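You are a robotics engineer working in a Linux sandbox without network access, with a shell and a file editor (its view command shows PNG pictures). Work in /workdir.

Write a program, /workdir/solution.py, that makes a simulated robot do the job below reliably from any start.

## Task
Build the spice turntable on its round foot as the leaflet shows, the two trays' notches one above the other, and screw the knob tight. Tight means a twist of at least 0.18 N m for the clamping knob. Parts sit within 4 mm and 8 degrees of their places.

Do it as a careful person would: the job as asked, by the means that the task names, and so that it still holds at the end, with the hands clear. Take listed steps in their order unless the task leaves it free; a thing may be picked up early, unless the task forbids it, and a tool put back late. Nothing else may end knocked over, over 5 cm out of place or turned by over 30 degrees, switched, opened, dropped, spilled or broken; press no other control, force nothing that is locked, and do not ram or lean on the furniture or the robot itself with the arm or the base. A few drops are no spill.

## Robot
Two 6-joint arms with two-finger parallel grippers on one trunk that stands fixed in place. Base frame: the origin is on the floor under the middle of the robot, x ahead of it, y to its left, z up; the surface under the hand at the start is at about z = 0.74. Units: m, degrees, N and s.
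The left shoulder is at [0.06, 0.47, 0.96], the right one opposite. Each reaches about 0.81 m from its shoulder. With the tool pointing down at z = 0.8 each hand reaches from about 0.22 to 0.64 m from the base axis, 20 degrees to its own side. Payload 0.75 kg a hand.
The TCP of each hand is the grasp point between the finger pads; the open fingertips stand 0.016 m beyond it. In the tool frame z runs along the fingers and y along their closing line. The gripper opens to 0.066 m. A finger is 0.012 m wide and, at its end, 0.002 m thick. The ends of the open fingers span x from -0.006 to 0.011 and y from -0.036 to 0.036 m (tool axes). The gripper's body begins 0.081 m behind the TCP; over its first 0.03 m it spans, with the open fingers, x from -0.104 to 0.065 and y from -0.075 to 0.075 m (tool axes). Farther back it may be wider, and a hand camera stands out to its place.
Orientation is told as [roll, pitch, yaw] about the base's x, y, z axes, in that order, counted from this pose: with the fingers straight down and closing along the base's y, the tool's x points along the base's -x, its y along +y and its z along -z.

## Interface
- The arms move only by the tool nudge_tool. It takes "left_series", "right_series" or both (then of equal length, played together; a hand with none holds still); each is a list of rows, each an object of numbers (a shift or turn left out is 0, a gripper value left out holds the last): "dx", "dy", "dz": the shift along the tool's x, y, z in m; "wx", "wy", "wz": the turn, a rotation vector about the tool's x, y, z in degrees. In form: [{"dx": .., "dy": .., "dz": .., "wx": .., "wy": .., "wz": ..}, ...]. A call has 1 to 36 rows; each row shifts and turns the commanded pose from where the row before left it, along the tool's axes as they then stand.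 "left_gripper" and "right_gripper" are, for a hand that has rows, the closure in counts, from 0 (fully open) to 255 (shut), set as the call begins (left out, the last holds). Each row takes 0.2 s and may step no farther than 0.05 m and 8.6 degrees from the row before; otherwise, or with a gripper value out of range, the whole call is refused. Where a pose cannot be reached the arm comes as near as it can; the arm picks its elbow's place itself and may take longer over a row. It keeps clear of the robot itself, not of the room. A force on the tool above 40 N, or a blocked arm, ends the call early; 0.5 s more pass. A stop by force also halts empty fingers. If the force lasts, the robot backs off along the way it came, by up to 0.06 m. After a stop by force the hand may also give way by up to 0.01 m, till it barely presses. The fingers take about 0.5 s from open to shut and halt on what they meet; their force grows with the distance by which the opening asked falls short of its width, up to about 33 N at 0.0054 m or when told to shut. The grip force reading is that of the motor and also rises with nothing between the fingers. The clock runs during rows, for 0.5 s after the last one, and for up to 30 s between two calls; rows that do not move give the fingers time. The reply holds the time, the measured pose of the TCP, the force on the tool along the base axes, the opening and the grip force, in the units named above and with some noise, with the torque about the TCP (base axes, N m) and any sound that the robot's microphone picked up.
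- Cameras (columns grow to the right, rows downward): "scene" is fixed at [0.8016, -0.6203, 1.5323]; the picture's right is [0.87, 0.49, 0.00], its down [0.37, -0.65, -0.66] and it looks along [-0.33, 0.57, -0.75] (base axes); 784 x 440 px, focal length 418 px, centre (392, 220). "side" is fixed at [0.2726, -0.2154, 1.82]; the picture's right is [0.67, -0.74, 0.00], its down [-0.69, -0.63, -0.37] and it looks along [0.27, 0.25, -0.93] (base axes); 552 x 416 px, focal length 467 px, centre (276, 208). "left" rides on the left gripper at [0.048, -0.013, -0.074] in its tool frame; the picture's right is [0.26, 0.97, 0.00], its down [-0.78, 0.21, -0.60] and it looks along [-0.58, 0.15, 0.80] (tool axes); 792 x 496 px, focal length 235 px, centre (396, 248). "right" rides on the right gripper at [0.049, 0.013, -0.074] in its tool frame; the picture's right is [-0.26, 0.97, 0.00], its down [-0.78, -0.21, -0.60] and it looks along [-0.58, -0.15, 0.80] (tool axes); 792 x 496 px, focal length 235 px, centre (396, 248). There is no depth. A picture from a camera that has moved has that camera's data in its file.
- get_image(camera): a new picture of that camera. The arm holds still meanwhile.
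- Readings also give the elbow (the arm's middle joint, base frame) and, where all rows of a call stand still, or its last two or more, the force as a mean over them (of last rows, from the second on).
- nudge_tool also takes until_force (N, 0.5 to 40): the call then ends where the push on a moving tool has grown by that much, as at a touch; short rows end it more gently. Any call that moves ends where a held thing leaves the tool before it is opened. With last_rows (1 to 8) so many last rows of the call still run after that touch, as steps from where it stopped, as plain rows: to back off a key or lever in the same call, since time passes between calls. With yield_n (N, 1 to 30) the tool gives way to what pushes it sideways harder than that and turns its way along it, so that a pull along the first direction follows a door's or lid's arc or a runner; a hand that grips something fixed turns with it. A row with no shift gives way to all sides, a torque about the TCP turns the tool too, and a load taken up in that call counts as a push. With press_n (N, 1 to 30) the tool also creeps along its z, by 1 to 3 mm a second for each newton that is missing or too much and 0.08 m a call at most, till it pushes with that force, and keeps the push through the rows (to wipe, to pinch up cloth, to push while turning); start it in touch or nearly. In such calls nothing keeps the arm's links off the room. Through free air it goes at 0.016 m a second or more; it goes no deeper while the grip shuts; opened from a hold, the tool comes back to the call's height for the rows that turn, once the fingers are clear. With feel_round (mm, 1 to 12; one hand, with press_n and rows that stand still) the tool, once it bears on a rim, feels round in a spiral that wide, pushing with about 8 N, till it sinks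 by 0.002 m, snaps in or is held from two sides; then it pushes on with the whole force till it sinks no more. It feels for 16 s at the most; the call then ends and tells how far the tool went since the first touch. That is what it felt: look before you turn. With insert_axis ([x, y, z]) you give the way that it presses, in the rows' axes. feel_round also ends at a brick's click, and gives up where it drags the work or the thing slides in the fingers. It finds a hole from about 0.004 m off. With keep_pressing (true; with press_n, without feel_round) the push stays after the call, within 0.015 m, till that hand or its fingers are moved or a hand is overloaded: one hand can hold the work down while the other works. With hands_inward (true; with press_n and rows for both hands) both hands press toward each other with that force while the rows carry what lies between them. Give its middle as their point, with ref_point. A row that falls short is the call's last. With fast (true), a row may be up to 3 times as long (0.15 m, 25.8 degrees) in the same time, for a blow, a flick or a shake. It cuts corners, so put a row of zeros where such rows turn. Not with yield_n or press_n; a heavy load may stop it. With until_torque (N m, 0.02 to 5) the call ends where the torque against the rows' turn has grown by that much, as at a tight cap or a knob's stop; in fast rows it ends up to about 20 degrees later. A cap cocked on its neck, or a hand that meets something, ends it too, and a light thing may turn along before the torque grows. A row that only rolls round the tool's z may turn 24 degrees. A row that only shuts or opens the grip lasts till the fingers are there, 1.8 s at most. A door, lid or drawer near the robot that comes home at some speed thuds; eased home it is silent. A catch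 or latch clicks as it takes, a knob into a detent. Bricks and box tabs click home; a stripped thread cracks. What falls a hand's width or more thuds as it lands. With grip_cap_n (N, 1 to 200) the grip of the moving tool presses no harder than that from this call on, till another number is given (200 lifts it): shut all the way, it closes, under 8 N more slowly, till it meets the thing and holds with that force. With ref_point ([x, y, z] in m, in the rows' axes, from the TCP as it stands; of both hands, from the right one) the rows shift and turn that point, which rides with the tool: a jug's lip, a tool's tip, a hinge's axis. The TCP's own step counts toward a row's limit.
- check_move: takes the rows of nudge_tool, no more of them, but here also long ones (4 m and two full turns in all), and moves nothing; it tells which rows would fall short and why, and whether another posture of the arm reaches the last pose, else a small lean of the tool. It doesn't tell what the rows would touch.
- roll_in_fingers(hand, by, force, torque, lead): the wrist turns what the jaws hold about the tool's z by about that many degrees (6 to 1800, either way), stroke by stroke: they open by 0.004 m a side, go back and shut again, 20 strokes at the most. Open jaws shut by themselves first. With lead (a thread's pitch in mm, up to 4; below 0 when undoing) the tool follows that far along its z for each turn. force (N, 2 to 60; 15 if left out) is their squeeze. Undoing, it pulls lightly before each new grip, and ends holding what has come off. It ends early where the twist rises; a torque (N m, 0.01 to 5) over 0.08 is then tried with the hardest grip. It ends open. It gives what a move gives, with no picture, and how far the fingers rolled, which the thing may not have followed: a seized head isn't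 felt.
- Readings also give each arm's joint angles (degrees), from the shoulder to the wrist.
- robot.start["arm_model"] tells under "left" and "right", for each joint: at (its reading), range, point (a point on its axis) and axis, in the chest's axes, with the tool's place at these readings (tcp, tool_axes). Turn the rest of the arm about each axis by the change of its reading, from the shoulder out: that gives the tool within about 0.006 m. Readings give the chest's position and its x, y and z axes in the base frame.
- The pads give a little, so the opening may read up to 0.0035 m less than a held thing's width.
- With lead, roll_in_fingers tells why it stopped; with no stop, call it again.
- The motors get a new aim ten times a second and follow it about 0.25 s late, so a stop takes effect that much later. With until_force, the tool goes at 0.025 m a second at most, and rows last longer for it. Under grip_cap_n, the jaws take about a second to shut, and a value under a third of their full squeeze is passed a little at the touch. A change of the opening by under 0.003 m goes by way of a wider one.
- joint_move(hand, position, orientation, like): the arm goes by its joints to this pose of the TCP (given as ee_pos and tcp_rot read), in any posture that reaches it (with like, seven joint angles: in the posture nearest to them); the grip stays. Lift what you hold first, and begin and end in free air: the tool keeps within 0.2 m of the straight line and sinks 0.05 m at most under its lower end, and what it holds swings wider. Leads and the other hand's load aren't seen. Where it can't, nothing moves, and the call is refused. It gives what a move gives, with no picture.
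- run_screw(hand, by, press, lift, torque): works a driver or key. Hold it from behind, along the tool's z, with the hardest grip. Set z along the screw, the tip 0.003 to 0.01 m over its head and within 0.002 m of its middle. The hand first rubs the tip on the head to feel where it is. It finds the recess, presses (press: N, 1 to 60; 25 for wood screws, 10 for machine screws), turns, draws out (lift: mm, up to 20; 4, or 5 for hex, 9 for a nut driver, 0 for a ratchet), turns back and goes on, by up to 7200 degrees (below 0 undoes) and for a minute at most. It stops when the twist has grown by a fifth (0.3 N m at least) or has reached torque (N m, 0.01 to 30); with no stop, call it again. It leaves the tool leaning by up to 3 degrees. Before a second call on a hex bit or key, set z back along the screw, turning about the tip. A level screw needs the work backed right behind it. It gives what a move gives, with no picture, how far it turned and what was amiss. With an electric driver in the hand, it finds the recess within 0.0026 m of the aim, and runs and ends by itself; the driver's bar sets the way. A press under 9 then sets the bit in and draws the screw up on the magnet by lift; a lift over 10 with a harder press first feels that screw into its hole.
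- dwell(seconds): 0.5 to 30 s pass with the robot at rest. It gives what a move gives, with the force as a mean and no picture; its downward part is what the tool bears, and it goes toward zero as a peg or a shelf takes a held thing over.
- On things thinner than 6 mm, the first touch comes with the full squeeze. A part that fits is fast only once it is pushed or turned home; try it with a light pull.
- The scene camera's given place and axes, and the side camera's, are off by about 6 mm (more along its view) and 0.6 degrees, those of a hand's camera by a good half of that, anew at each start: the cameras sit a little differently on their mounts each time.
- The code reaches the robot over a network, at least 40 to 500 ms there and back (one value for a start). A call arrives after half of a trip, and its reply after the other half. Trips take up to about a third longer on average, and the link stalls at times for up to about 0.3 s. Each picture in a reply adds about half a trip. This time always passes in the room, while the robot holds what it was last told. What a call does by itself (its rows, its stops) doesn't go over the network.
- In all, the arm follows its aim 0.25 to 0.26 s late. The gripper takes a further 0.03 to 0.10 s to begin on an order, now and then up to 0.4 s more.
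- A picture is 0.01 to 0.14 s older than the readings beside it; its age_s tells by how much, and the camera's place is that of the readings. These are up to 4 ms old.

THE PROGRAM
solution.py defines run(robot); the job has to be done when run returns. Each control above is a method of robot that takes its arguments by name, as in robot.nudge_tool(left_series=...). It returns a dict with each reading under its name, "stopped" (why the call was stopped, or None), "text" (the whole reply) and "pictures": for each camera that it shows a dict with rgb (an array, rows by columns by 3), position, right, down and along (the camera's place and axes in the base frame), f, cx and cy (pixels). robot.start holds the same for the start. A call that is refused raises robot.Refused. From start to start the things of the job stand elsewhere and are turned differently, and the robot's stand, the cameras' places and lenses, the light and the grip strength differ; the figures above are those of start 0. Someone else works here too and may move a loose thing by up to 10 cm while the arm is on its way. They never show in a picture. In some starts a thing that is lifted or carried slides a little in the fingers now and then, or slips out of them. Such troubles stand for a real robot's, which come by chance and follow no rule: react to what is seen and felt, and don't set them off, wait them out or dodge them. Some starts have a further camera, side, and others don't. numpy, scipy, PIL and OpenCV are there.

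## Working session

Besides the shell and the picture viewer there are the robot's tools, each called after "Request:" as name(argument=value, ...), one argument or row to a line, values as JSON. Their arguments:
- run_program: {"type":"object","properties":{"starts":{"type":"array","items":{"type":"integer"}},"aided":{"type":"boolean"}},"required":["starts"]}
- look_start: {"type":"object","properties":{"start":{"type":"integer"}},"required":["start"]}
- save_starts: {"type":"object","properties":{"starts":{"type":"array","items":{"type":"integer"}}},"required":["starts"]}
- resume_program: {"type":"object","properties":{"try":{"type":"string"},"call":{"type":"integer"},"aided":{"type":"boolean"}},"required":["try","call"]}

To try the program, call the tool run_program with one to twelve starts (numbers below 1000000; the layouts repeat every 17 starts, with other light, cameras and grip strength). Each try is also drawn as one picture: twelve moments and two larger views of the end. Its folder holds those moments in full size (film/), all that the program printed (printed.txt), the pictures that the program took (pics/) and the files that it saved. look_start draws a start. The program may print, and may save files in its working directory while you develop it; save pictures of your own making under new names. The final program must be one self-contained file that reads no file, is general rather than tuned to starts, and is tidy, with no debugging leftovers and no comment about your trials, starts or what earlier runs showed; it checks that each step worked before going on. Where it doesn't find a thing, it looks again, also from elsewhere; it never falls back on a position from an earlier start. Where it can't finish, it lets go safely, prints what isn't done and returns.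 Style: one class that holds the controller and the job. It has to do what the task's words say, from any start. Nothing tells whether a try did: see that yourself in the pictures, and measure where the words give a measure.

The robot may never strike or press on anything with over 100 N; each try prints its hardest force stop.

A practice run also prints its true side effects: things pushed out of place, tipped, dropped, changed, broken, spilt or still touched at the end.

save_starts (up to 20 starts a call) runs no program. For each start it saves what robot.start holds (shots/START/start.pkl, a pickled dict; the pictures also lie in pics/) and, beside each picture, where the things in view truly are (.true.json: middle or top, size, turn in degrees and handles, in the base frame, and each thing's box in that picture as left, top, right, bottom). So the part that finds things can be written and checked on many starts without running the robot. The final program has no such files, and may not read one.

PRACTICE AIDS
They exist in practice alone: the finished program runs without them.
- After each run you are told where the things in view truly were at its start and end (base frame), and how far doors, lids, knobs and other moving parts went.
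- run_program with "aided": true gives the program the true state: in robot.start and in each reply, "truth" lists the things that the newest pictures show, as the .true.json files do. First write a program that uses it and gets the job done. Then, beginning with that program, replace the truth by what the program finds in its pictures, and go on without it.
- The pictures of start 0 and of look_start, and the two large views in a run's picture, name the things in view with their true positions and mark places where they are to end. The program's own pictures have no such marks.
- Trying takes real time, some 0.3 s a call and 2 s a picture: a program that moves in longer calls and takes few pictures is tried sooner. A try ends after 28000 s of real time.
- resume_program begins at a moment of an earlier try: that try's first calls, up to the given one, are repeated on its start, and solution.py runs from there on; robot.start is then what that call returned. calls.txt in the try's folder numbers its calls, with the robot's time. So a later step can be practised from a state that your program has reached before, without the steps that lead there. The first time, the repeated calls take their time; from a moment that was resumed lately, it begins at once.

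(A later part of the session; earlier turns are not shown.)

```bash
cd /workdir && cat src/45_look.py src/47_find.py
```

```text
    def find_mount(self, arm, view):
        """Finds how a hand's camera sits from the fingers in its picture."""
        camera, deviations = self.cameras[arm.name], doubt(2.4, 2.6, 0.3, 0.3)
        for need, ahead in product((0.62, 0.55, 0.5), (0, 4, -4, 8, -8, 12, -12, 16, -16)):
            self.fade(camera, 0, deviations)
            self.errors[camera.slot] = shift(ahead * MM * Z)
            self.aim_views([view])
            if self.fit(arm.fingers, [view], need) >= need:
                self.loosen(camera, doubt(0.3, 0.3, 0.2, 0.2))
                self.fit(arm.fingers, [view], need)
                return True
        self.fade(camera, 0, deviations)
        return False

    def follow(self, thing, views):
        """Fits a thing where it is thought to be, else a little aside. Returns the match."""
        quality = self.fit([thing], views, GOOD_MATCH)
        if quality is not None and quality < GOOD_MATCH:
            covariance, need = self.covariance.copy(), max(GOOD_MATCH, quality + 0.15)
            if any(thing is arm.held for arm in self.arms):
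                self.loosen(thing.parent, 3 * GRIP_PLAY)
            else:
                self.loosen(thing, doubt(3, 0.3, 0.3, 3))
            looser = self.fit([thing], views, need) or 0
            if looser >= need:
                return looser
            self.covariance = covariance
            if quality >= FAIR_MATCH:
                return self.fit([thing], views, FAIR_MATCH)
        return quality

    def take_in(self, view):
        """Fits all known things in a view, the plainest first, and notes how well each one showed."""
        traces = self.trace([thing for thing in self.things if thing.known and thing.kind != "stand"], [view])
        view.matches = {}
        for trace in traces:
            spread = np.sqrt(np.trace(self.covariance[self.span(trace.thing), self.span(trace.thing)][:3, :3]))
            trace.rank = len(trace.local) * trace.gap / (1 + spread / (2 * MM))
        for trace in sorted(traces, key=lambda t: -t.rank):
            view.matches[trace.thing.slot] = self.follow(trace.thing, [view]) or 0
        return view

    def look(self, name):
        for arm in self.arms:
            if arm.held:
                self.loosen(arm.pinch, 0.3 * GRIP_PLAY)
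        return self.take_in(self.take_view(name))

    def sees(self, arm, thing):
        return self.look(arm.name).matches.get(thing.slot, 0) >= FAIR_MATCH


    def look_with_both(self, arm):
        """Looks with both hands, and returns the better match of each thing."""
        first, second = self.look(arm.name).matches, self.look(self.other(arm).name).matches
        return {thing.slot: max(first.get(thing.slot, 0), second.get(thing.slot, 0)) for thing in self.things}

    # ------------------------------------------------------------ finding

    def keep(self, view):
        """Ties a view to a thing on the table, so that it stays good when the arm moves on."""
        if view.camera.arm:
            view.camera = next(thing for thing in self.things[1:] + self.things[:1] if thing.known)
            view.offset = inverse(self.pose(view.camera)) @ view.pose
        view.live = False
        return view

    def mask(self, view):
        """Notes where a view is not covered by the arms or the leaflet, and where no known edge lies."""
        free = np.ones(view.image.shape[:2], np.float32)
        for pixel, depth, radius in zip(*project(view, view.balls[:, :3]), view.balls[:, 3]):
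            if depth > 0.03:
                cv2.circle(free, pixel.astype(int).tolist(), int(radius * view.focal / depth), 0, -1)
        known = [(thing.shape, self.pose(thing)) for thing in self.things if thing.known]
        for shape, pose in view.fingers + [item for item in known if item[0] is shape_of("leaflet")]:
            corners, depths = project(view, carry(pose, shape.faces))
            for face in np.rint(corners[depths.min(1) > 4 * MM]).astype(np.int32):
                cv2.fillConvexPoly(free, face, 0)
        view.uncovered = cv2.erode(free, np.ones((7, 7)), borderValue=0)
        view.tints = tints(view)
        for shape, pose in known:
            pixels = project(view, carry(pose, outline(view, shape, pose, known, 2500).local))[0]
            free[tuple(np.rint(pixels).astype(int).T[::-1])] = 0
            if len(pixels) and shape.breadth < 0.045:
                cv2.fillConvexPoly(free, cv2.convexHull(np.int32(pixels)), 0)
        view.unexplained = view.uncovered * cv2.erode(free, np.ones((5, 5)))

    def ground_heights(self):
        """For each cell of the ground, the height of the table, a board or the floor of a loose tray."""
        heights = np.full(GROUND.shape[:2], TABLE)
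        for thing in self.things:
            floor = {"left board": 0.012, "right board": 0.012, "tray": 0.004, "foot": 0.0125}.get(thing.kind)
            if thing.known and floor and thing.parent is None:
                pose = self.pose(thing)
                level = np.dstack([GROUND, np.full(heights.shape, pose[2, 3] + floor / 2)]).reshape(-1, 3)
                inside = distance(thing.shape, carry(inverse(upright(pose)), level)).reshape(heights.shape) < 0
                heights[inside] = np.maximum(heights[inside], pose[2, 3] + floor)
        return heights

    def candidates(self, kind, views, heights, chances, fallen):
        """The likeliest poses of a shape: many are drawn by chance, and the best ones bred on."""
        shape, random = shape_of(kind), self.random
        chances = cv2.GaussianBlur(chances, (0, 0), shape.breadth / 3 / CELL).ravel() ** 4 + 1e-12
        count = 9000 if fallen or shape.breadth > 0.035 else 3000
        places = GROUND.reshape(-1, 2)[random.choice(len(chances), count, p=chances / chances.sum())]
        tilts = random.choice([0, 15, 30, 45, 60, 75, 90, 90, 90, 120, 180] if shape.height < 0.1 else [87, 90], count) * fallen
        poses = (shift(np.c_[places, np.zeros(count)]) @ turn(Z, random.uniform(0, 7, count))
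                 @ turn(X, tilts * DEG) @ shift(-shape.middle))
        blurs = np.geomspace(max(shape.breadth / 8, 3 * MM), 1.2 * MM, 6 + 2 * fallen)

        def rated(poses, blur):
            poses = at_rest(shape, poses, heights)
            return poses, likeness(views, kind, poses, blur)[0] * value_at(self.table, carry(poses, shape.middle))

        poses, scores = rated(poses, blurs[0])
        for stage, blur in enumerate(blurs):
            best = poses[leaders(shape, poses, scores, blur * (stage + 1) / 2, max(40 >> stage, 6))]
            twists = random.normal(size=(len(best), 1200 // len(best), 6))
            twists *= doubt(blur / MM, 0, 1.5 * fallen * blur / shape.radius / DEG, blur / shape.breadth / DEG)
            twists[:, ::4] *= (0.2, 0.2, 0, 0.2, 0.2, 0)
            twists[:, ::4, 5] = random.integers(0, 24, twists[:, ::4].shape[:2]) * 15 * DEG
            twists[:, 0] = 0
            brood = shift(twists[..., :3]) @ best[:, None] @ shift(shape.middle) @ turn(twists[..., 3:]) @ shift(-shape.middle)
            poses, scores = rated(brood.reshape(-1, 4, 4), blur)
            winners = scores.reshape(len(best), -1).argmax(1) + np.arange(len(best)) * twists.shape[1]
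            poses, scores = poses[winners], scores[winners]
        return poses[leaders(shape, poses, scores, 0.02, len(self.missing(kind)) + 1)]

    def try_out(self, thing, pose, deviations, views, need):
        """Fits a missing thing near a pose in the views that show it best, and returns the match."""
        self.assume(thing, None, pose, deviations)
        traces = sorted(self.trace([thing], views), key=lambda trace: -len(trace.local) * trace.gap)
        quality = self.fit([thing], [trace.view for trace in traces[:4]], need, 1 + 8 * thing.shape.breadth) or 0
        self.loosen(thing, np.minimum(deviations / 3, doubt(1, 1, 2, 0.05 / thing.shape.breadth)))
        thing.known = quality >= need
        return quality

    def overlaps(self, shape, pose):
        points = carry(pose, shape.middle + 0.8 * (shape.points - shape.middle))
        return any(np.mean(distance(thing.shape, carry(inverse(self.pose(thing)), points)) < -MM) > 0.15
                   or norm(carry(self.pose(thing), thing.shape.middle) - carry(pose, shape.middle)) < 0.008
                   for thing in self.things if thing.known)

    def missing(self, *kinds):
        return [thing for thing in self.things if not thing.known and thing.kind in (kinds or INVENTORY)]

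    def find(self, kinds, views, fallen=False):
        """Finds what is missing of some kinds. Where two kinds claim one spot, the better match has it."""
        kinds = [kind for kind in kinds if self.missing(kind)]
        if not kinds:
            return
        self.aim_views(views)
        for view in views:
            self.mask(view)
        heights, offers = self.ground_heights(), []
        for kind in kinds:
            if "board" in kind:
                chances = over_ground(wood, views, heights) * ((GROUND[..., 1] > 0) == ("left" in kind))
            else:
                chances = over_ground(lambda view: clutter(view, kind), views, heights)
            poses = self.candidates(kind, views, heights, chances * self.table, fallen)
            for pose, score, colour in zip(poses, *likeness(views, kind, poses, MM)):
                steady = not fallen and (kind in FURNITURE or pose[2, 3] < value_at(heights, pose[:3, 3]) + MM)
                deviations = doubt(40, 0.5, 0.2, 10) if steady else doubt(40, 40, 8, 10)
                if kind == "tray":
                    deviations = doubt(40, 12, 2, 10)
                quality = self.try_out(self.missing(kind)[0], pose, deviations, views, np.inf)
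                worth = quality - max(0.45 - colour, 0) * (kind in TINTS)
                offers.append(Record(kind=kind, pose=pose, deviations=deviations, score=score, colour=colour, fallen=fallen, quality=quality, worth=worth))
        for offer in sorted(offers, key=lambda offer: -offer.worth):
            if offer.worth >= 0.53 and self.missing(offer.kind) and not self.overlaps(shape_of(offer.kind), offer.pose):
                offer.taken = self.try_out(self.missing(offer.kind)[0], offer.pose, offer.deviations, views, FAIR_MATCH)
        return offers

    def find_in_racks(self, views):
        for board, x in product(self.all_of("left board", "right board"), (0.06, 0.115)):
            rack = self.pose(board) @ shift((-x if "left" in board.kind else x, -0.115, 0.012)) @ turn(Z, np.pi / 2)
            if self.missing("divider") and board.known and not self.overlaps(shape_of("divider"), rack):
                self.try_out(self.missing("divider")[0], rack, doubt(8, 0.5, 1.5, 1), views, FAIR_MATCH)

    def all_of(self, *kinds):
        return [thing for thing in self.things if thing.kind in kinds]
```

```bash
cd /workdir && cat src/50_motion.py src/60_handling.py
```

```text
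    # ------------------------------------------------------------ reaching and keeping clear

    def links_at(self, arm, joints):
        """The true poses of the arm's links at joint readings, with the tool's as the last."""
        links = self.pose(arm.base) @ chain(joint_steps(joints) @ self.errors[[link.slot for link in arm.links]])
        links[..., 5, :, :] = links[..., 5, :, :] @ FLANGE @ self.errors[arm.hand.slot]
        return links

    def tool_at(self, arm, joints):
        return self.links_at(arm, joints)[..., 5, :, :]

    def solve(self, arm, poses):
        """The joint readings at which the tool is truly at the poses."""
        back = inverse(arm.shoulder)
        joints = wanted = joints_for(back @ poses)
        for _ in range(3):
            joints = joints + wrap(wanted - joints_for(back @ self.tool_at(arm, joints)))
        return joints

    def arm_balls(self, arm, postures, opening, load=None):
        """For each posture, balls that cover the arm and the points of its load."""
        links = self.links_at(arm, postures)
        own = hand_balls(arm.side, round(opening / MM))
        if load is not None:
            own = np.r_[own, np.c_[load, np.zeros(len(load))]]
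        centres = np.concatenate([carry(links[:, 5], own[:, :3]),
                                  carry(links[:, 2], np.linspace(0, FOREARM, 9)[:, None] * X)], 1)
        radii = np.broadcast_to(np.r_[own[:, 3], [0.04] * 9], centres.shape[:2])
        return np.dstack([centres, radii])

    def gaps(self, balls, ignore=(), most=0.03):
        """How far each ball is from the table and the things on it, counted up to a limit."""
        x, y, z, radii = np.ascontiguousarray(balls.reshape(-1, 4).T)
        result = np.minimum(z - radii - TABLE, most)
        for thing in self.things:
            if thing.known and thing not in ignore:
                pose = self.pose(thing)
                corners, reach = carry(pose, thing.shape.points), radii + most + 5 * MM
                low, high = corners.min(0), corners.max(0)
                near = np.flatnonzero((z - reach < max(high[2], pose[2, 3] + thing.shape.height)) & (x + reach > low[0])
                                      & (x - reach < high[0]) & (y + reach > low[1]) & (y - reach < high[1]))
                if len(near):
                    points = carry(inverse(pose), np.c_[x[near], y[near], z[near]])
                    result[near] = np.minimum(result[near], distance(thing.shape, points) - radii[near])
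        return result.reshape(balls.shape[:-1])

    def other(self, arm):
        return self.arms[arm is self.arms[0]]

    def in_hand(self, arm):
        return inverse(self.pose(arm.hand)) @ self.pose(arm.held)

    def clearance(self, arm, postures):
        """For each posture, how near the arm and its load come to anything else."""
        load = carry(self.in_hand(arm), arm.held.shape.points) if arm.held else None
        balls, other = self.arm_balls(arm, postures, arm.width, load), self.other(arm)
        result = self.gaps(balls, [arm.held]).min(1)
        theirs = self.arm_balls(other, other.joints[None], other.width)[0]
        fingers = np.c_[carry(self.pose(other.hand), np.outer([0, -0.045], Z)), other.width / 2 + np.array([0.015, 0.035])]
        for ball in np.r_[theirs[theirs[:, 3] > 0], fingers]:
            result = np.minimum(result, (norm(balls[..., :3] - ball[:3], axis=2) - balls[..., 3] - ball[3]).min(1))
        return result

    def route(self, arm, goal, margin=0.025):
        """A way through postures to the goal that keeps a margin, except next to its two ends."""
        ends = np.array([arm.joints, goal])
        tools, rooms = self.tool_at(arm, ends), self.clearance(arm, ends)
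        stations = [self.tool_at(arm, ends.mean(0)), *tools]
        vias = [shift(up * Z + back * unit((arm.shoulder - tool)[:3, 3] * (1, 1, 0))) @ tool @ shift(-out * Z)
                for tool, up, (back, out) in product(stations, (0, 0.04, 0.09, 0.15, 0.22, 0.3),
                                                     ((0, 0), (0.07, 0), (0.16, 0), (0.28, 0), (0, 0.06)))]
        vias = self.solve(arm, np.array(vias))
        postures = np.r_[ends, vias[np.isfinite(strain(vias))]]
        lengths = norm((postures[:, None] - postures) * (0.5, 0.5, 0.35, 0.15, 0.2, 0.08), axis=2) + 0.03
        checked = set()
        while True:
            _, previous = dijkstra(lengths, indices=1, return_predecessors=True)
            if previous[0] < 0:
                return None
            way = [0]
            while way[-1] != 1:
                way.append(previous[way[-1]])
            for leg in set(zip(way, way[1:])) - checked:
                path = np.linspace(*postures[list(leg)], int(lengths[leg] / 0.015))
                away = norm(self.tool_at(arm, path)[:, None, :3, 3] - tools[:, :3, 3], axis=2)
                tight = self.clearance(arm, path) < np.minimum((rooms - 3 * MM + 0.2 * away).min(1), margin)
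                checked.add(leg)
                if tight.any():
                    lengths[leg] = lengths[leg[::-1]] = np.inf
                    for end in (0, -1):
                        if tight[end]:
                            lengths[leg[end]] = lengths[:, leg[end]] = np.inf
                    break
            else:
                return postures[way]

    # ------------------------------------------------------------ moving

    def call(self, control, **arguments):
        reply = getattr(self.robot, control)(**arguments)
        for arm in self.arms:
            self.read_arm(arm, reply)
        return reply

    def drive(self, arm, path, free=True, rest=0, **options):
        """Runs through postures, a row each, with the command leading by the joints' friction and sag.

        In free air, what is left of the error teaches the bias. Returns whether all rows ran.
        """
        commands, arm.push = [], np.zeros(3)
        for last, joints in zip([arm.joints, *path], path):
            arm.drag = np.clip(arm.drag + (joints - last) / (0.06 * DEG), -1, 1)
            commands.append(joints + JOINT_FRICTION * arm.drag)
        poses = np.r_[[arm.command], self.command_for(arm, np.array(commands))]
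        cuts = (effort_of(poses) / 1.3).astype(int)
        poses = np.concatenate([poses[:1]] + [between(a, b, n + 2)[1:] for a, b, n in zip(poses, poses[1:], cuts)])
        twists = to_twist(inverse(poses[:-1]) @ poses[1:]) / (1, 1, 1, DEG, DEG, DEG)
        rows = [dict(zip(("dx", "dy", "dz", "wx", "wy", "wz"), twist.tolist())) for twist in twists] + [{}] * rest
        for first in range(0, len(rows), 36):
            reply = self.call("nudge_tool", **{arm.name + "_series": rows[first:first + 36]}, **options)
            if reply["stopped"]:
                arm.drag, arm.command = np.zeros(6), tool_pose(arm.joints)
                if free:
                    raise RuntimeError(f"the {arm.name} arm was stopped: {reply['stopped']}")
                return False
        arm.command = poses[-1]
        if free:
            wanted, reached = tool_pose(np.array([path[-1], arm.joints]))
            error = np.r_[(wanted - reached)[:3, 3], to_twist(wanted @ inverse(reached))[3:]]
            most, scatter = doubt(15, 15, 2, 2), doubt(1, 1, 0.3, 0.3)
            arm.bias = arm.bias + 0.8 * np.clip(error, -most, most) - 0.4 * np.clip(error, -scatter, scatter)
        return True

    @staticmethod
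    def command_for(arm, joints):
        pose = tool_pose(joints - sag(joints))
        pose[..., :3, :3] = turn(arm.bias[3:])[:3, :3] @ pose[..., :3, :3]
        return shift(arm.bias[:3]) @ pose

    def resume(self, arm):
        """Takes up the command again after the robot has ended or made a move by itself."""
        arm.drag = np.zeros(6)
        arm.command = self.command_for(arm, arm.joints)

    def travel(self, arm, goal):
        """Goes to a posture by a clear way, easing in and out."""
        way = self.route(arm, goal)
        way = self.route(arm, goal, 0.012) if way is None else way
        if way is None:
            raise RuntimeError(f"the {arm.name} arm has no clear way")
        path = np.concatenate([np.linspace(a, b, 30) for a, b in zip(way, way[1:])])
        effort = np.r_[0, np.cumsum(effort_of(tool_pose(path)))]
        count = int(effort[-1]) + 4
        pace = np.minimum(np.minimum(np.arange(count) + 0.7, count - 0.5 - np.arange(count)), 3)
        marks = np.cumsum(pace) / pace.sum() * effort[-1]
        return self.drive(arm, np.stack([np.interp(marks, effort, joint) for joint in path.T], 1))

    def glide(self, arm, pose, step=0.012, **options):
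        """Goes straight to a pose, by about so long a step a row."""
        twist = to_twist(inverse(self.pose(arm.hand)) @ pose)
        count = int(max(norm(twist[:3]) / step, norm(twist[3:]) / (4 * DEG))) + 2
        path = self.solve(arm, between(self.pose(arm.hand), pose, count))
        path = path[1:] + arm.joints - path[0]
        if np.any((path < JOINT_LOW - 5 * DEG) | (path > JOINT_HIGH + 5 * DEG)):
            raise RuntimeError(f"the {arm.name} arm does not reach")
        return self.drive(arm, path, **options)

    def settle(self, arm, pose, point=np.zeros(3), within=0.7 * MM, tries=6):
        """Corrects the tool till a point that rides on it is where the pose puts it."""
        bias, misses = arm.bias, []
        while True:
            misses.append((carry(self.pose(arm.hand), point) - carry(pose, point)) * (1, 1, 0.5))
            if norm(misses[-1]) < within and norm(to_twist(inverse(pose) @ self.pose(arm.hand))[3:]) < 1.2 * DEG:
                return True
            if len(misses) > 2 and norm(misses[-1]) > max(2.5 * MM, 3 * norm(misses[-1] - misses[-2])):
                arm.bias = bias
                raise RuntimeError(f"the {arm.name} hand has met something")
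            if len(misses) > tries:
                return False
            self.glide(arm, pose)

    def grip(self, arm, opening):
        counts = int(np.clip(round(255 * (1 - opening / OPEN)), 0, 255))
        self.call("nudge_tool", **{arm.name + "_series": [{}], arm.name + "_gripper": counts})

    # ------------------------------------------------------------ planning a transfer

    def room(self, arm, poses, opening, thing):
        """How near the empty hand, at each of the poses, comes to anything but the thing."""
        postures = self.solve(arm, poses.reshape(-1, 4, 4))
        return self.gaps(self.arm_balls(arm, postures, opening), [thing], 0.015).min(1).reshape(poses.shape[:-2])

    def plan_transfer(self, thing, goals, goal_costs=0.0, entry=0.0, drop=0.0, arms=None):
        """The easiest arm, grasp and goal for setting a thing down from an entry height, or None.

        The thing may be let go above its goal by up to the drop, where it slides the rest of the way.
        """
        best, goal_costs = None, np.broadcast_to(goal_costs, len(goals))
        opening = min(PARTS[thing.kind].width * MM + 0.009, OPEN)
        heights = np.unique(np.r_[np.arange(0, drop + MM, 0.01), np.linspace(drop, entry + 0.015, 3)])
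        backs = shift(np.outer([0, -0.015, -0.04], Z))[:, None]
        for arm in arms or self.arms:
            grasps, holds, costs = grasps_of(thing.kind, arm.side)
            costs = costs + strain(self.solve(arm, self.pose(thing) @ grasps @ backs)).mean(0)
            grasps, holds, costs = (column[np.isfinite(costs)] for column in (grasps, holds, costs))
            if not len(grasps):
                continue
            costs = costs + self.crowding(self.room(arm, self.pose(thing) @ grasps @ backs, opening, thing).min(0))
            totals = costs[:, None] + goal_costs
            tools = goals @ holds[:, None]
            ideal = strain(joints_for(inverse(arm.shoulder) @ shift(np.outer(heights[[0, -1]], Z))[:, None, None] @ tools))
            order = np.argsort(totals + ideal.mean(0), axis=None)[:np.isfinite(totals + ideal.mean(0)).sum()]
            for first in range(0, min(len(order), 1200), 40):
                grasp, goal = np.unravel_index(order[first:first + 40], totals.shape)
                if best and totals[grasp[0], goal[0]] + ideal[:, grasp[0], goal[0]].mean() > best.cost:
                    break
                way = shift(np.outer(heights, Z))[:, None] @ tools[grasp, goal]
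                rooms = np.minimum.accumulate(self.room(arm, way, opening, thing)[::-1])[::-1]
                letting_go = heights <= drop + MM
                rooms = np.minimum(rooms[letting_go], self.room(arm, way[letting_go] @ backs[1], opening, thing))
                cost = (totals[grasp, goal] + strain(self.solve(arm, way)).max(0)
                        + self.crowding(rooms) + heights[letting_go, None] / 0.025)
                level, k = np.unravel_index(cost.argmin(), cost.shape)
                if cost[level, k] < (best.cost if best else np.inf):
                    best = Record(cost=cost[level, k], arm=arm, thing=thing, grasp=grasps[grasp[k]],
                                  hold=holds[grasp[k]], goal=goals[goal[k]], entry=entry, drop=heights[level])
        return best

    @staticmethod
    def crowding(rooms):
        return np.where(rooms > 1.2 * MM, 1.5 * np.exp(-np.abs(rooms) / (4 * MM)), np.inf)

    # ------------------------------------------------------------ taking up and setting down

    def best_opening(self, arm, tool, width):
        """The opening that leaves the fingers most room round a thing of some width."""
        openings = np.minimum(width + np.array([0.022, 0.016, 0.012, 0.009, 0.006]), OPEN)
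        postures = self.solve(arm, tool @ shift(np.outer([0, -0.015], Z)))
        rooms = [self.gaps(self.arm_balls(arm, postures, opening)).min() for opening in openings]
        return openings[np.argmax(np.minimum(rooms, 6 * MM) + 0.03 * openings)]

    def close_on(self, plan):
        """Goes to a thing by sight and shuts the fingers on it."""
        arm, thing = plan.arm, plan.thing
        width = getattr(plan, "width", PARTS[thing.kind].width * MM)
        opening = self.best_opening(arm, self.pose(thing) @ plan.grasp, width)
        self.grip(arm, max(opening, 0.045))
        self.travel(arm, self.posture_near(arm, self.pose(thing) @ plan.grasp @ shift(-0.04 * Z)))
        for back in (0.03, 0):
            if not self.sees(arm, thing):
                raise RuntimeError(f"the {thing.kind} is not where it was")
            if not back and opening < 0.045:
                self.grip(arm, opening)
            self.settle(arm, self.pose(thing) @ plan.grasp @ shift(-0.03 * Z), PINCH, 1.5 * MM, 3)
        self.settle(arm, self.pose(thing) @ plan.grasp, PINCH, 0.9 * MM, 4)
        self.grip(arm, 0)
        if abs(arm.width - width + 1.2 * MM) > 2.8 * MM:
            self.grip(arm, opening)
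            raise RuntimeError(f"the fingers missed the {thing.kind}")

    def take_hold(self, plan):
        """Grips a thing and sees how it sits in the fingers."""
        arm, thing = plan.arm, plan.thing
        self.close_on(plan)
        arm.held = thing
        self.fade(arm.pinch, 0, GRIP_PLAY)
        self.assume(thing, arm.pinch, self.pose(thing) @ plan.grasp @ inverse(plan.hold), doubt(0.3, 0.1, 0.1, 0.1))
        self.look(arm.name)

    def pick(self, plan):
        arm, thing = plan.arm, plan.thing
        self.take_hold(plan)
        self.glide(arm, shift(0.03 * Z) @ self.pose(arm.hand), 0.008)
        self.loosen(arm.pinch, GRIP_PLAY)
        if not self.sees(arm, thing):
            raise RuntimeError(f"the {thing.kind} is not seen in the hand")

    def posture_near(self, arm, tool):
        """A posture a little above and behind a pose, as far off as the arm reaches well."""
        inward = unit((arm.shoulder - tool)[:3, 3] * (1, 1, 0))
        poses = np.array([shift(up * Z + back * inward) @ tool for up, back in ((0.03, 0.01), (0.02, 0.025), (0.01, 0.01), (0, 0))])
        postures = self.solve(arm, poses)
        return postures[np.argmin(strain(postures) + 0.5 * np.arange(4) + 4 * self.crowding(self.clearance(arm, postures) / 2))]

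    def tool_for(self, arm, pose):
        """Where the tool has to be for its load to be at a pose."""
        return pose @ inverse(self.in_hand(arm))

    def line_up(self, arm, anchor, place, within):
        """Brings the load to a place given in the anchor's axes, by sight."""
        for _ in range(4):
            self.look_with_both(arm)
            tool, point = self.tool_for(arm, self.pose(anchor) @ place), self.lowest_point(arm)
            near = norm(carry(tool - self.pose(arm.hand), point)) < 6 * MM
            if self.settle(arm, tool, point, within if near else 2 * within) and near:
                return

    def let_go(self, arm, anchor, pose, deviations):
        thing = arm.held
        self.grip(arm, self.best_opening(arm, self.pose(arm.hand), arm.width + MM))
        arm.held = None
        self.assume(thing, anchor, pose, deviations)
        self.glide(arm, self.pose(arm.hand) @ shift(-0.035 * Z))

    def set_down(self, plan):
        arm, thing = plan.arm, plan.thing
        self.travel(arm, self.posture_near(arm, self.tool_for(arm, shift(0.015 * Z) @ plan.goal)))
        self.line_up(arm, None, plan.goal, 0.01, 3 * MM)
        self.glide(arm, self.tool_for(arm, shift(-2 * MM * Z) @ plan.goal), 3 * MM, free=False)
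        pose = upright(self.pose(thing))
        pose[2, 3] = plan.goal[2, 3]
        self.let_go(arm, None, pose, doubt(3, 0.2, 0.1, 3))
        self.look(arm.name)


    def drag(self, arm, goal):
        """Slides the load over the table, the command leading by as much as it takes to move it."""
        bias, start = arm.bias, self.pose(arm.held)
        arm.bias = bias + np.r_[0.02 * Z, 0, 0, 0]
        for pose in [*between(start, goal, int(norm((goal - start)[:3, 3]) / 0.015) + 2)[1:], goal]:
            tool = self.tool_for(arm, pose)
            self.glide(arm, tool, 5 * MM, free=False)
            arm.bias[:2] += 0.4 * np.clip((tool - self.pose(arm.hand))[:2, 3], -0.02, 0.02)
        arm.bias = bias
        self.drive(arm, [arm.joints], free=False, rest=2)

    def lowest_point(self, arm):
        """The middle of the load's lower end, in the tool's axes."""
        return carry(self.in_hand(arm), arm.held.shape.height * Z * (tilt_of(self.pose(arm.held)) > np.pi / 2))

    def guide(self, arm, *stages):
        """Leads the load through stages in touch with the work. Each is a pose, a push and a number of rows."""
        tools, pushes = [self.pose(arm.hand)], [arm.push]
        for pose, push, rows in stages:
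            tools.extend(between(tools[-1], self.tool_for(arm, pose), rows + 1)[1:])
            pushes.extend(np.linspace(pushes[-1], push, rows + 1)[1:])
        path = self.solve(arm, np.array(tools))
        path += arm.joints - path[0]
        self.drive(arm, (path + give(path, self.lowest_point(arm), np.array(pushes)))[1:], free=False)
        arm.push = pushes[-1]

    def ease_in(self, arm, anchor, seat, entry, radius):
        """Sets the load into a round hole: tipped, its low edge finds the wall, then it is righted."""
        inward = unit((arm.shoulder - self.pose(anchor))[:3, 3] * (1, 1, 0))

        def at(back, height, tip):
            goal = self.pose(anchor) @ seat
            pivot = shift(carry(goal @ inverse(self.in_hand(arm)), self.lowest_point(arm)))
            return shift(height * Z - back * inward) @ pivot @ turn(np.cross(Z, inward), tip) @ inverse(pivot) @ goal

        tip, back = 8 * DEG, 1.2 * MM + 0.07 * radius
        self.travel(arm, self.posture_near(arm, self.tool_for(arm, at(back, entry + 0.012, tip))))
        self.line_up(arm, anchor, inverse(self.pose(anchor)) @ at(back, entry + radius * tip + 4 * MM, tip), 0.9 * MM)
        self.guide(arm, (at(back, entry, tip), -2 * Z, 4), (at(0, entry, tip), 3 * inward - 2 * Z, 3),
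                   (at(0, entry - MM, tip), 3 * inward - 2 * Z, 2), (at(0, entry - 3 * MM, 0), 2 * inward - 3 * Z, 5),
                   (at(0, entry - 6 * MM, 0), -4 * Z, 3))

    def plan_turn(self, thing, angles, arms=None):
        """The easiest arm, grasp and one of the angles for turning a thing about its axis, or None."""
        best, opening = None, min(PARTS[thing.kind].width * MM + 0.009, OPEN)
        for arm, angle in product(arms or self.arms, angles):
            grasps, holds, costs = grasps_of(thing.kind, arm.side)
            steep = tilt_of(grasps) > 158 * DEG
            grasps, holds, costs = grasps[steep], holds[steep], costs[steep]
            postures = self.solve(arm, self.pose(thing) @ turn(Z, np.linspace(0, angle, 9))[:, None] @ holds)
            costs = (0.3 * costs + abs(angle) / 4 + strain(postures).max(0)
                     + np.where(np.abs(np.diff(postures, axis=0)).max((0, 2)) > 1.2, np.inf, 0)
                     + strain(self.solve(arm, self.pose(thing) @ grasps @ shift(-0.04 * Z)))
                     + self.crowding(self.room(arm, self.pose(thing) @ grasps, opening, thing)))
            k = costs.argmin()
            if costs[k] < (best.cost if best else np.inf):
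                best = Record(cost=costs[k], arm=arm, thing=thing, grasp=grasps[k], hold=holds[k], angle=angle)
        return best

    def swing(self, arm, axis, angle, **options):
        """Turns the tool about the z of a pose."""
        turns = turn(Z, np.linspace(0, angle, int(abs(angle) / (6 * DEG)) + 2))
        path = self.solve(arm, axis @ turns @ inverse(axis) @ self.pose(arm.hand))
        return self.drive(arm, path[1:] + arm.joints - path[0], **options)
```

```bash
cd /workdir && cat dev/kit.py dev/harness.py dev/steps.py dev/f2.py dev/f3.py dev/f4.py solution.py dev/ed.py
```

```text
import sys,pickle,time,os,json
sys.path.insert(0,'/workdir/dev'); sys.path.insert(0,'/workdir')
from core import *
from mont import mont
np.set_printoptions(suppress=True,linewidth=200,precision=2)
def start_of(s): return Record(start=pickle.load(open(f'/workdir/shots/{s}/start.pkl','rb')))
def kind_of(t):
    k=t['name'].split()[-1]
    return ('left board' if t['centre'][1]>0 else 'right board') if k=='board' else k
def true_pose(t): return shift([*t['centre'][:2],t['foot_top_z'][0]])@turn(Z,t['yaw']*DEG)
def from_truth(b,tr,sig=doubt(.5,.3,.1,.4)):
    for t in tr:
        if kind_of(t) in DRAWINGS and not t['tilt']: b.add_thing(kind_of(t),true_pose(t),sig)
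def picture(b,view,things=None,k=1,balls=None,crop=None):
    im=cv2.resize(np.ascontiguousarray(view.image[...,::-1]),None,fx=k,fy=k,interpolation=cv2.INTER_CUBIC); im=(255*(np.clip(im,0,255)/255.)**.75).astype(np.uint8)
    known=[t for t in b.things if t.known]; bl=[(t.shape,b.pose(t)) for t in known]+view.fingers
    for sh,po in (bl if things is None else [(t.shape,b.pose(t)) for t in things]):
        o=outline(view,sh,po,bl,most=3000)
        for u in (project(view,carry(po,o.local))[0]+.5)*k-.5: cv2.circle(im,(int(round(u[0])),int(round(u[1]))),0 if k<3 else 1,(0,255,0),-1)
    if balls is not None:
        uv,z=project(view,balls[:,:3])
        for u,d,r in zip((uv+.5)*k,z,balls[:,3]):
            if d>.02: cv2.circle(im,(int(u[0]),int(u[1])),int(r*view.focal/d*k),(0,200,255),1)
    if crop is not None:
        u=(project(view,np.array(crop[0]))[0]+.5)*k; im=cv2.getRectSubPix(im,(crop[1],crop[2]),(float(round(u[0]))+.5,float(round(u[1]))+.5))
    return np.ascontiguousarray(im[::-1,::-1]) if view.name in('left','right') else im
import glob
def rundir(d): return '/workdir/runs/'+d[:-1] if d.endswith('/') else glob.glob(f'/workdir/runs/{d}*')[0]
def calls(d):
    f=open(rundir(d)+'/calls.pkl','rb'); out=[]
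    try:
        while 1: out.append(pickle.load(f))
    except EOFError: return out
class Replay:
    """plays back a try's replies in order"""
    Refused=ValueError
    def __init__(s,d,stop=None):
        s.c=calls(d); s.d=rundir(d); s.i=0; s.stop=stop; s.start=pickle.load(open(s.d+'/start.pkl','rb')) if os.path.exists(s.d+'/start.pkl') else {}
        fs=sorted(glob.glob(s.d+'/pics/*.png'),key=lambda f:int(os.path.basename(f).split('_')[0])); g=[c for c in s.c if c[1]=='get_image']; s.files={c[0]:f for c,f in zip(g,fs[-len(g):])}
    def reply(s,n):
        n,kk,aa,r=s.c[n-1]
        if kk=='get_image': r={**r,'pictures':{aa['camera']:{**r['pictures'][aa['camera']],'rgb':cv2.imread(s.files[n])[...,::-1]}}}
        return r
    def __getattr__(s,k):
        def f(**a):
            if s.i==s.stop: raise KeyboardInterrupt
            assert s.c[s.i][1]==k,(s.c[s.i][:2],k); s.i+=1; return s.reply(s.i)
        return f
from kit import *
import traceback
U=doubt(1,1,1,1)
class Counter:
    def __init__(s,r): s.r=r; s.start=r.start; s.Refused=r.Refused; s.n=0; s.t=0; s.f=open('calls.pkl','wb'); s.truth=r.start.get('truth'); pickle.dump(r.start,open('start.pkl','wb'))
    def __getattr__(s,k):
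        def f(**a):
            s.n+=1; r=getattr(s.r,k)(**a); s.t=r.get('t',s.t); s.truth=r.get('truth') or s.truth
            pickle.dump((s.n,k,a,{**r,'pictures':{c:{**p,'rgb':None} for c,p in (r.get('pictures') or {}).items()}}),s.f); s.f.flush()
            if k!='get_image':
                ex=[l for l in r['text'].split('\n') if not l.startswith(('left_','right_','t:','chest','stop')) and 'joints allow' not in l]
                if ex or r['stopped']: print('   !!',s.n,k,r['stopped'],ex)
            return r
        return f
class Dev(TurntableBuilder):
    loud=False
    def say(s,*a): print(f'[{s.robot.n} {s.robot.t:.0f}s]',*a); sys.stdout.flush()
    def take_in(s,v):
        super().take_in(v); a=v.camera.arm
        s.say('look',v.name,' '.join(f"{s.nodes[k].kind[:4]}{'*' if a and a.held is s.nodes[k] else '+' if s.nodes[k].built else ''}{int(q*100)}" for k,q in v.matches.items() if q<.4 or s.nodes[k].built or (a and a.held is s.nodes[k])),
              np.round(to_twist(s.errors[a.pinch.slot])/U,1) if a and a.held else '')
        cv2.imwrite(f'o{s.robot.n:04d}.jpg',picture(s,v)); return v
    def drive(s,arm,path,**k):
        want=s.tool_at(arm,path[-1]); p0=s.pose(arm.hand); ok=super().drive(arm,path,**k); M=s.pose(arm.hand)
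        if s.loud or not k.get('free',True): s.say(' ',arm.name[0],len(path),'by',np.round((want-p0)[:3,3]*1e3,1),'err',np.round((M-want)[:3,3]*1e3,1),round(norm(to_twist(inverse(want)@M)[3:])/DEG,1),'F',arm.force,'w',round(arm.width*1e3,1))
        return ok
    def plan_transfer(s,thing,*a,**k):
        t=time.time(); p=super().plan_transfer(thing,*a,**k)
        s.say('plan',thing.kind,p and (p.arm.name,round(float(p.cost),1),'lean',round(float(np.arctan2(-p.grasp[2,0],-p.grasp[2,2])/DEG)),'drop',float(p.drop)),f'{time.time()-t:.1f}s'); return p
    def checkpoint(s,name):
        s.say('=== checkpoint',name); pickle.dump({k:v for k,v in s.__dict__.items() if k not in('robot','views')},open(f'ck{s.robot.n}.pkl','wb'))
def main(robot,job,resume=None,cls=Dev):
    out=sys.stdout; sys.stdout=open('out.txt','w'); t=time.time()
    try:
        if resume:
            b=cls.__new__(cls); b.__dict__.update(pickle.load(open(resume,'rb'))); b.robot=Counter(robot)
        else: b=cls(Counter(robot))
        job(b)
    except Exception: traceback.print_exc(file=sys.stdout)
    print('real',round(time.time()-t),'cpu',round(time.process_time())); sys.stdout.flush(); sys.stdout=out
def seed(b):
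    from_truth(b,b.robot.start['truth'],doubt(1,.2,.1,.5)); pics=b.robot.start['pictures']
    rb=[t for t in b.things if t.kind=='right board'][0]
    b.add_thing('leaflet',shift(b.pose(rb)[:3,3]+(.183,.284,.0056))@turn(Y,-60*DEG),doubt(3,3,.3,.3))
    for arm in b.arms: print(b.find_mount(arm,b.take_view(arm.name,pics[arm.name])))
    for n,p in pics.items(): b.take_in(b.take_view(n,p))
def get(b,k): return [t for t in b.things if t.kind==k and not t.built][0]
def park(b,arm): b.travel(arm,b.solve(arm,shift((.33,.36*arm.side,.98))@turn(Z,-35*DEG*arm.side)@turn(Y,-10*DEG)@POINTING_DOWN))
def tr(b,*names): 
    b.robot.get_image(camera='scene'); print('TRUTH',[(t['name'].split()[-1],t['centre'],t['yaw'],t['tilt']) for t in b.robot.truth if t['name'].split()[-1] in names])

def off(b,t,anchor,seat):
    M=b.pose(t); G=b.pose(anchor)@seat
    return np.round(np.r_[(M-G)[:3,3]*1e3,to_twist(M@inverse(G))[3:]/DEG],1)
def built(b,k): return [t for t in b.things if t.kind==k and t.built]
from harness import *
def clear(b,a):
    o=b.other(a)
    M=shift(b.pose(built(b,'foot')[0])[:3,3]+(0,.23*o.side,.22))@turn(Z,-90*DEG*o.side)@turn(Y,-30*DEG)@POINTING_DOWN
    if norm((M-b.pose(o.hand))[:3,3])>.02: b.travel(o,b.solve(o,M)); b.grip(o,OPEN)
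def thread(b,t,z,drop,costs=0.,seats=None):
    pole=built(b,'pole')[0]
    if seats is None: seats=shift(z*Z)@(alike(t.kind) if t.kind!='tray' else alike('pole'))
    p=b.plan_transfer(t,b.pose(pole)@seats,costs,entry=.23-z,drop=drop); a=p.arm; clear(b,a)
    seat=inverse(b.pose(pole))@p.goal; b.pick(p); b.checkpoint(t.kind+' held')
    b.travel(a,b.posture_near(a,b.tool_for(a,shift((p.entry+.012)*Z)@p.goal)))
    b.line_up(a,pole,shift((p.entry+.005)*Z)@seat,1*MM); print('over',off(b,t,pole,seat),off(b,pole,None,shift(b.pose(pole)[:3,3])))
    at=lambda h,w=0:b.pose(pole)@shift(max(h,0)*Z)@turn(Z,w*DEG)@seat
    b.guide(a,(at(p.entry-.016),0*Z,5),(at(p.entry-.022,3),-1*Z,3),(at(p.entry-.026,-3),-1*Z,3),(at(p.entry-.035),-1*Z,3)); print('on',off(b,t,pole,seat))
    b.guide(a,(at(p.drop+.005),-1*Z,int((p.entry-p.drop)/.008)),(at(p.drop),-2*Z,3)); print('down',off(b,t,pole,seat))
    b.loosen(a.pinch,GRIP_PLAY); b.loosen(pole,doubt(.2,.1,.5,3)); b.look(a.name); print('down',off(b,t,pole,seat))
    b.let_go(a,pole,at(0),doubt(.4,1,.7,2)); t.built=True; b.loosen(pole,doubt(.2,.1,.5,3)); b.look_with_both(a); print('free',off(b,t,pole,seat),off(b,pole,None,shift(b.pose(pole)[:3,3]))); tr(b,'pole',t.kind); b.checkpoint(t.kind)
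def spin(b,yaw):
    pole=built(b,'pole')[0]; tray=built(b,'tray')[0]; d=wrap(yaw-yaw_of(b.pose(tray)))
    p=b.plan_turn(built(b,'tray')[-1],[d,d-np.sign(d)*2*np.pi]); a=p.arm; print('spin',a.name,p.cost,p.angle/DEG,tilt_of(p.grasp)/DEG); clear(b,a); foot=pole.parent; P=upright(b.pose(pole))
    b.close_on(p); b.swing(a,P,p.angle,free=False); b.assume(pole,foot,P@turn(Z,p.angle),doubt(.3,.2,1,4)); b.grip(a,b.best_opening(a,b.pose(a.hand),a.width)); b.glide(a,b.pose(a.hand)@shift(-.035*Z))
    b.look_with_both(a); print(yaw_of(b.pose(tray))/DEG); tr(b,'pole'); b.checkpoint('spun')
def divider(b,tray,slot):
    seats=turn(Z,slot*DEG)@shift((.0605,0,.0035))@alike('divider')
    ps=[b.plan_transfer(t,b.pose(tray)@seats,entry=.024) for t in b.things if t.kind=='divider' and not t.built]
    p=min([p for p in ps if p],key=lambda p:p.cost); a=p.arm; t=p.thing; clear(b,a); seat=inverse(b.pose(tray))@p.goal
    b.pick(p); b.travel(a,b.posture_near(a,b.tool_for(a,shift(.03*Z)@p.goal)))
    b.line_up(a,tray,shift(.026*Z)@seat,1*MM); b.checkpoint('over'); print('over',off(b,t,tray,seat))
    b.line_up(a,tray,shift(.014*Z)@seat,.8*MM); print('over',off(b,t,tray,seat))
    at=lambda h:b.pose(tray)@shift(h*Z)@seat
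    b.guide(a,(at(.006),-1*Z,4),(at(0),-3*Z,3)); print('in',off(b,t,tray,seat)); b.guide(a,(b.pose(t),-1*Z,2))
    b.let_go(a,tray,at(0),doubt(1,2,2,1)); t.built=True; b.look_with_both(a); print('free',off(b,t,tray,seat)); tr(b,'divider'); b.checkpoint('divider')
from f1 import *
def show(T,offers):
    for kind in dict.fromkeys(o.kind for o in offers or []):
        os_=sorted([o for o in offers if o.kind==kind],key=lambda o:-o.worth)
        print(' ',kind[:5],' | '.join(f"{'*' if hasattr(o,'taken') else ''}{'F'+str(round(tilt_of(o.pose)/DEG)) if o.fallen else ''} e{err(T,kind,o.pose)[0]} s{o.score:.2f} c{o.colour:.2f} q{o.quality:.2f}" for o in os_))
def run(s,loud):
    r=Replay(f'032_start{s}/'); T=truths(r); b=TurntableBuilder(r); pics=r.start['pictures']; t0=time.time(); sh=(lambda o:show(T,o)) if loud else (lambda o:0)
    m=[b.find_mount(a,b.take_view(a.name,pics[a.name])) for a in b.arms]
    def at(n):
        for a in b.arms: b.read_arm(a,r.reply(min(n-1,19)))
        (name,p),=r.reply(n)['pictures'].items(); return b.take_view(name,p)
    views=[b.keep(b.take_view('scene',pics['scene'])),b.keep(at(21))]; print('==',s,m)
    sh(b.find(LARGE+['leaflet'],views)); qs=[]; print('  first',[t.kind for t in b.missing(*LARGE,'leaflet')],end='')
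    for n in (8,10,6,12,16,18,14,20)+((22,) if int(s)%2 else ()):
        v=at(n); qs.append(next((q for q in (b.fit([t for t in b.things[1:] if t.known],[v],.58) for _ in range(3)) if q and q>=.58),0))
        if qs[-1]:
            views.append(v); sh(b.find(LARGE+FURNITURE,views)); b.find_in_racks(views); b.keep(v)
    print('  missing',[t.kind for t in b.missing(*FURNITURE,*LARGE)],np.array(qs,float),round(time.time()-t0))
    [b.mask(v) for v in views]; b.table=table_top(views); sh(b.find(FURNITURE,views)); sh(b.find(LARGE,views)); b.find_in_racks(views); sh(b.find(SMALL,views))
    for i in range(1): show(T,b.find(SMALL,views,True))
    print('  ',' '.join(f"{t.kind[:4]}:{err(T,t.kind,b.pose(t)) if t.known else 'MISSING'}{'T'+str(round(tilt_of(b.pose(t))/DEG)) if t.known and tilt_of(b.pose(t))>.03 else ''}".replace(', ','/') for t in b.things[1:] if t.kind!='leaflet'),round(time.time()-t0),'s')
    return b,views,T
if __name__=='__main__':
    for s in sys.argv[2:]: run(s,int(sys.argv[1]))
from f1 import *
# calibrate with truth, save builder+views
def prep(s):
    r=Replay(f'032_start{s}/'); T=truths(r); b=TurntableBuilder(r); pics=r.start['pictures']
    m=[b.find_mount(a,b.take_view(a.name,pics[a.name])) for a in b.arms]
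    for t in T:
        if not t['tilt']: b.assume(b.missing(kind_of(t))[0],None,true_pose(t),doubt(1,.3,.1,.5))
    views=[]; qs=[]
    for n in (8,6,10,12,16,14,18,20,21,22):
        for a in b.arms: b.read_arm(a,r.reply(min(n-1,19)))
        (name,p),=r.reply(n)['pictures'].items(); v=b.take_view(name,p); qs.append(b.fit([t for t in b.things[1:] if t.known and t.kind not in SMALL],[v],FAIR_MATCH)); views.append(b.keep(v))
    print(s,m,np.array(qs,float),to_twist(b.errors[b.cameras['scene'].slot])/doubt(1,1,1,1))
    return b,views,T
out={}
if __name__!="__main__": sys.argv=[0,"x"]
for s in sys.argv[2:]:
    b,views,T=prep(s)
    for v in views:
        px,d=project(v,np.dstack([GROUND,np.full(GROUND.shape[:2],TABLE)])); b.mask(v); ok=in_picture(v,px,d)&(sample(v.uncovered,px)>.9)&(np.abs(GROUND[...,1])<.55); c=sample(v.image,px)[ok]; ref=np.median(c[c[:,2]>c[:,0]],0)
        F=np.log((v.image+10)/(ref+10))
        for tr in b.trace([t for t in b.things if t.known and t.kind!='stand'],[v]):
            px,_=project(v,carry(b.pose(tr.thing),tr.local)); mid,_=project(v,carry(b.pose(tr.thing),tr.thing.shape.middle)); f=sample(F,(mid+.72*(px-mid))[None])[0].mean(0)
            if len(px)>25: out.setdefault(tr.thing.kind,[]).append([f[1],f[0]-f[2],f[1]-(f[0]+f[2])/2,v.name in('left','right')])
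pickle.dump(out,open(f'/tmp/col{sys.argv[1]}.pkl','wb'))
import sys; A=sys.argv[1:]
from f3 import *
from f2 import show
for s in A:
    b,views,T=prep(s)
    for t in b.things:
        if t.kind in SMALL: t.known=False
    b.find(FURNITURE+LARGE,views); t0=time.time(); show(T,b.find(SMALL,views)); print('missing',[t.kind for t in b.missing()],time.time()-t0)
import sys;sys.path.insert(0,'/workdir/dev')
from steps import *
def job(b):
    for a in b.arms: b.glide(a,shift((1.05-b.pose(a.hand)[2,3])*Z)@b.pose(a.hand))
    P=lambda a,x,y,l:b.solve(a,shift((x,y*a.side,1.045))@turn(Z,(y-.47)*a.side)@turn(Y,-l*DEG)@POINTING_DOWN)
    for a in b.arms: b.travel(a,P(a,.34,.40,0))
    for a in b.arms:
        for p in ((.31,.12,0),(.48,.12,20),(.55,.37,15),(.34,.40,0)):
            b.travel(a,P(a,*p)); b.call('get_image',camera=a.name) if 0 else b.robot.get_image(camera=a.name); print(np.round(a.joints/DEG))
    for n in b.cameras:
        if n in('scene','side'): b.robot.get_image(camera=n)
def run(robot): main(robot,job)
def sub(p,*pairs):
    p='/workdir/'+p; s=open(p).read()
    for a,b in zip(pairs[::2],pairs[1::2]):
        assert s.count(a)==1,(s.count(a),a)
        s=s.replace(a,b)
    open(p,'w').write(s)
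```

```bash
cd /workdir && cat dev/f1.py; export OMP_NUM_THREADS=1; python3 dev/f2.py 1 2 2>&1 | cut -c1-220 | head -60
```

```text
from kit import *
def truths(r):
    out=list(r.start['truth'])
    for c in r.c:
        for t in c[3].get('truth') or []:
            if not any(o['name']==t['name'] and norm(np.subtract(o['centre'],t['centre']))<.005 for o in out): out.append(t)
    return out
def err(T,kind,pose):
    ts=[t for t in T if kind_of(t)==kind]
    if not ts: return np.round(pose[:3,3],3).tolist(),round(yaw_of(pose)/DEG)
    c=carry(pose,shape_of(kind).middle); t=min(ts,key=lambda t:norm(c-t['centre']))
    return round(norm(c-t['centre'])*1e3),round(wrap(yaw_of(pose)/DEG-t['yaw'],360/(PARTS[kind].repeats if kind in PARTS else 1)))
if __name__=='__main__':
  for s in sys.argv[1:]:
    r=Replay(f'032_start{s}/'); T=truths(r); b=TurntableBuilder(r)
    views=[b.keep(b.take_view('scene',r.start['pictures']['scene']))]
    for a in b.arms: b.read_arm(a,r.reply(19))
    views.append(b.keep(b.take_view('scene',r.reply(21)['pictures']['scene'])))
    for v in views: b.mask(v)
    H=b.ground_heights(); C=over_ground(clutter,views,H); W=over_ground(wood,views,H); print('\n==',s,end=' ')
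    for kind in('right board','left board','leaflet','tray','foot'):
        t=time.time(); P,S=b.candidates(kind,views,H,W*(GROUND[...,1]*(1 if 'left' in kind else -1)>0) if 'board' in kind else C,False); print(kind[:5],[(err(T,kind,p),round(float(x),2)) for p,x in zip(P[:2],S)],end=' ')
== 2 [True, True]
  tray * e16 s0.20 c0.00 q0.70 | * e13 s0.24 c0.00 q0.69 |  e217 s0.11 c0.00 q0.19
  foot * e9 s0.30 c0.00 q0.74 |  e316 s0.16 c0.00 q0.35
  leafl * e[0.824, 0.012, 0.74] s0.40 c0.00 q0.95 |  e[0.494, 0.411, 0.74] s0.16 c0.00 q0.61
  first []  right  e7 s0.25 c0.00 q0.39 |  e67 s0.12 c0.00 q0.23
  left   e48 s0.13 c0.00 q0.33 |  e14 s0.16 c0.00 q0.00
  right * e4 s0.27 c0.00 q0.55 |  e25 s0.15 c0.00 q0.41
  left   e30 s0.15 c0.00 q0.30 |  e67 s0.12 c0.00 q0.28
  left   e18 s0.17 c0.00 q0.00 |  e31 s0.13 c0.00 q0.00
  left   e30 s0.14 c0.00 q0.19 |  e17 s0.18 c0.00 q0.00
  left   e14 s0.20 c0.00 q0.00 |  e77 s0.12 c0.00 q0.00
  left   e18 s0.19 c0.00 q0.26 |  e28 s0.15 c0.00 q0.18
  left   e17 s0.20 c0.00 q0.27 |  e74 s0.13 c0.00 q0.00
  left   e17 s0.20 c0.00 q0.00 |  e75 s0.13 c0.00 q0.00
  missing ['left board'] [0.82 0.78 0.7  0.74 0.75 0.78 0.78 0.71] 14
  left   e18 s0.20 c0.00 q0.27 |  e76 s0.13 c0.00 q0.00
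  divid  e360 s0.12 c0.40 q0.25 |  e15 s0.22 c0.55 q0.00 |  e14 s0.22 c0.24 q0.00
  pole * e2 s0.20 c0.74 q0.66 |  e36 s0.04 c0.63 q0.66
  suppo * e2 s0.18 c0.88 q0.66 | * e1 s0.17 c0.82 q0.59
  tube * e2 s0.18 c0.72 q0.86 |  e359 s0.08 c0.62 q0.20
  beari  e6 s0.21 c0.54 q0.45 |  e229 s0.08 c0.31 q0.22
  colla * e1 s0.24 c0.43 q0.86 |  e223 s0.07 c0.06 q0.47
  knob * e1 s0.31 c0.67 q0.69 |  e581 s0.11 c0.06 q0.52
  divid *F10 e7 s0.27 c0.54 q0.76 | *F14 e11 s0.23 c0.39 q0.76
  beari *F3 e5 s0.22 c0.53 q0.63
   righ:(2/0) left:MISSING tray:(3/1) tray:(3/0) foot:(3/2) divi:(3/0) divi:(3/0) divi:(2/0) divi:(2/0) pole:(2/3) supp:(1/0) supp:(3/0) tube:(1/0) bear:(2/-6)T17 coll:(2/1) knob:(2/-2) 27 s
```

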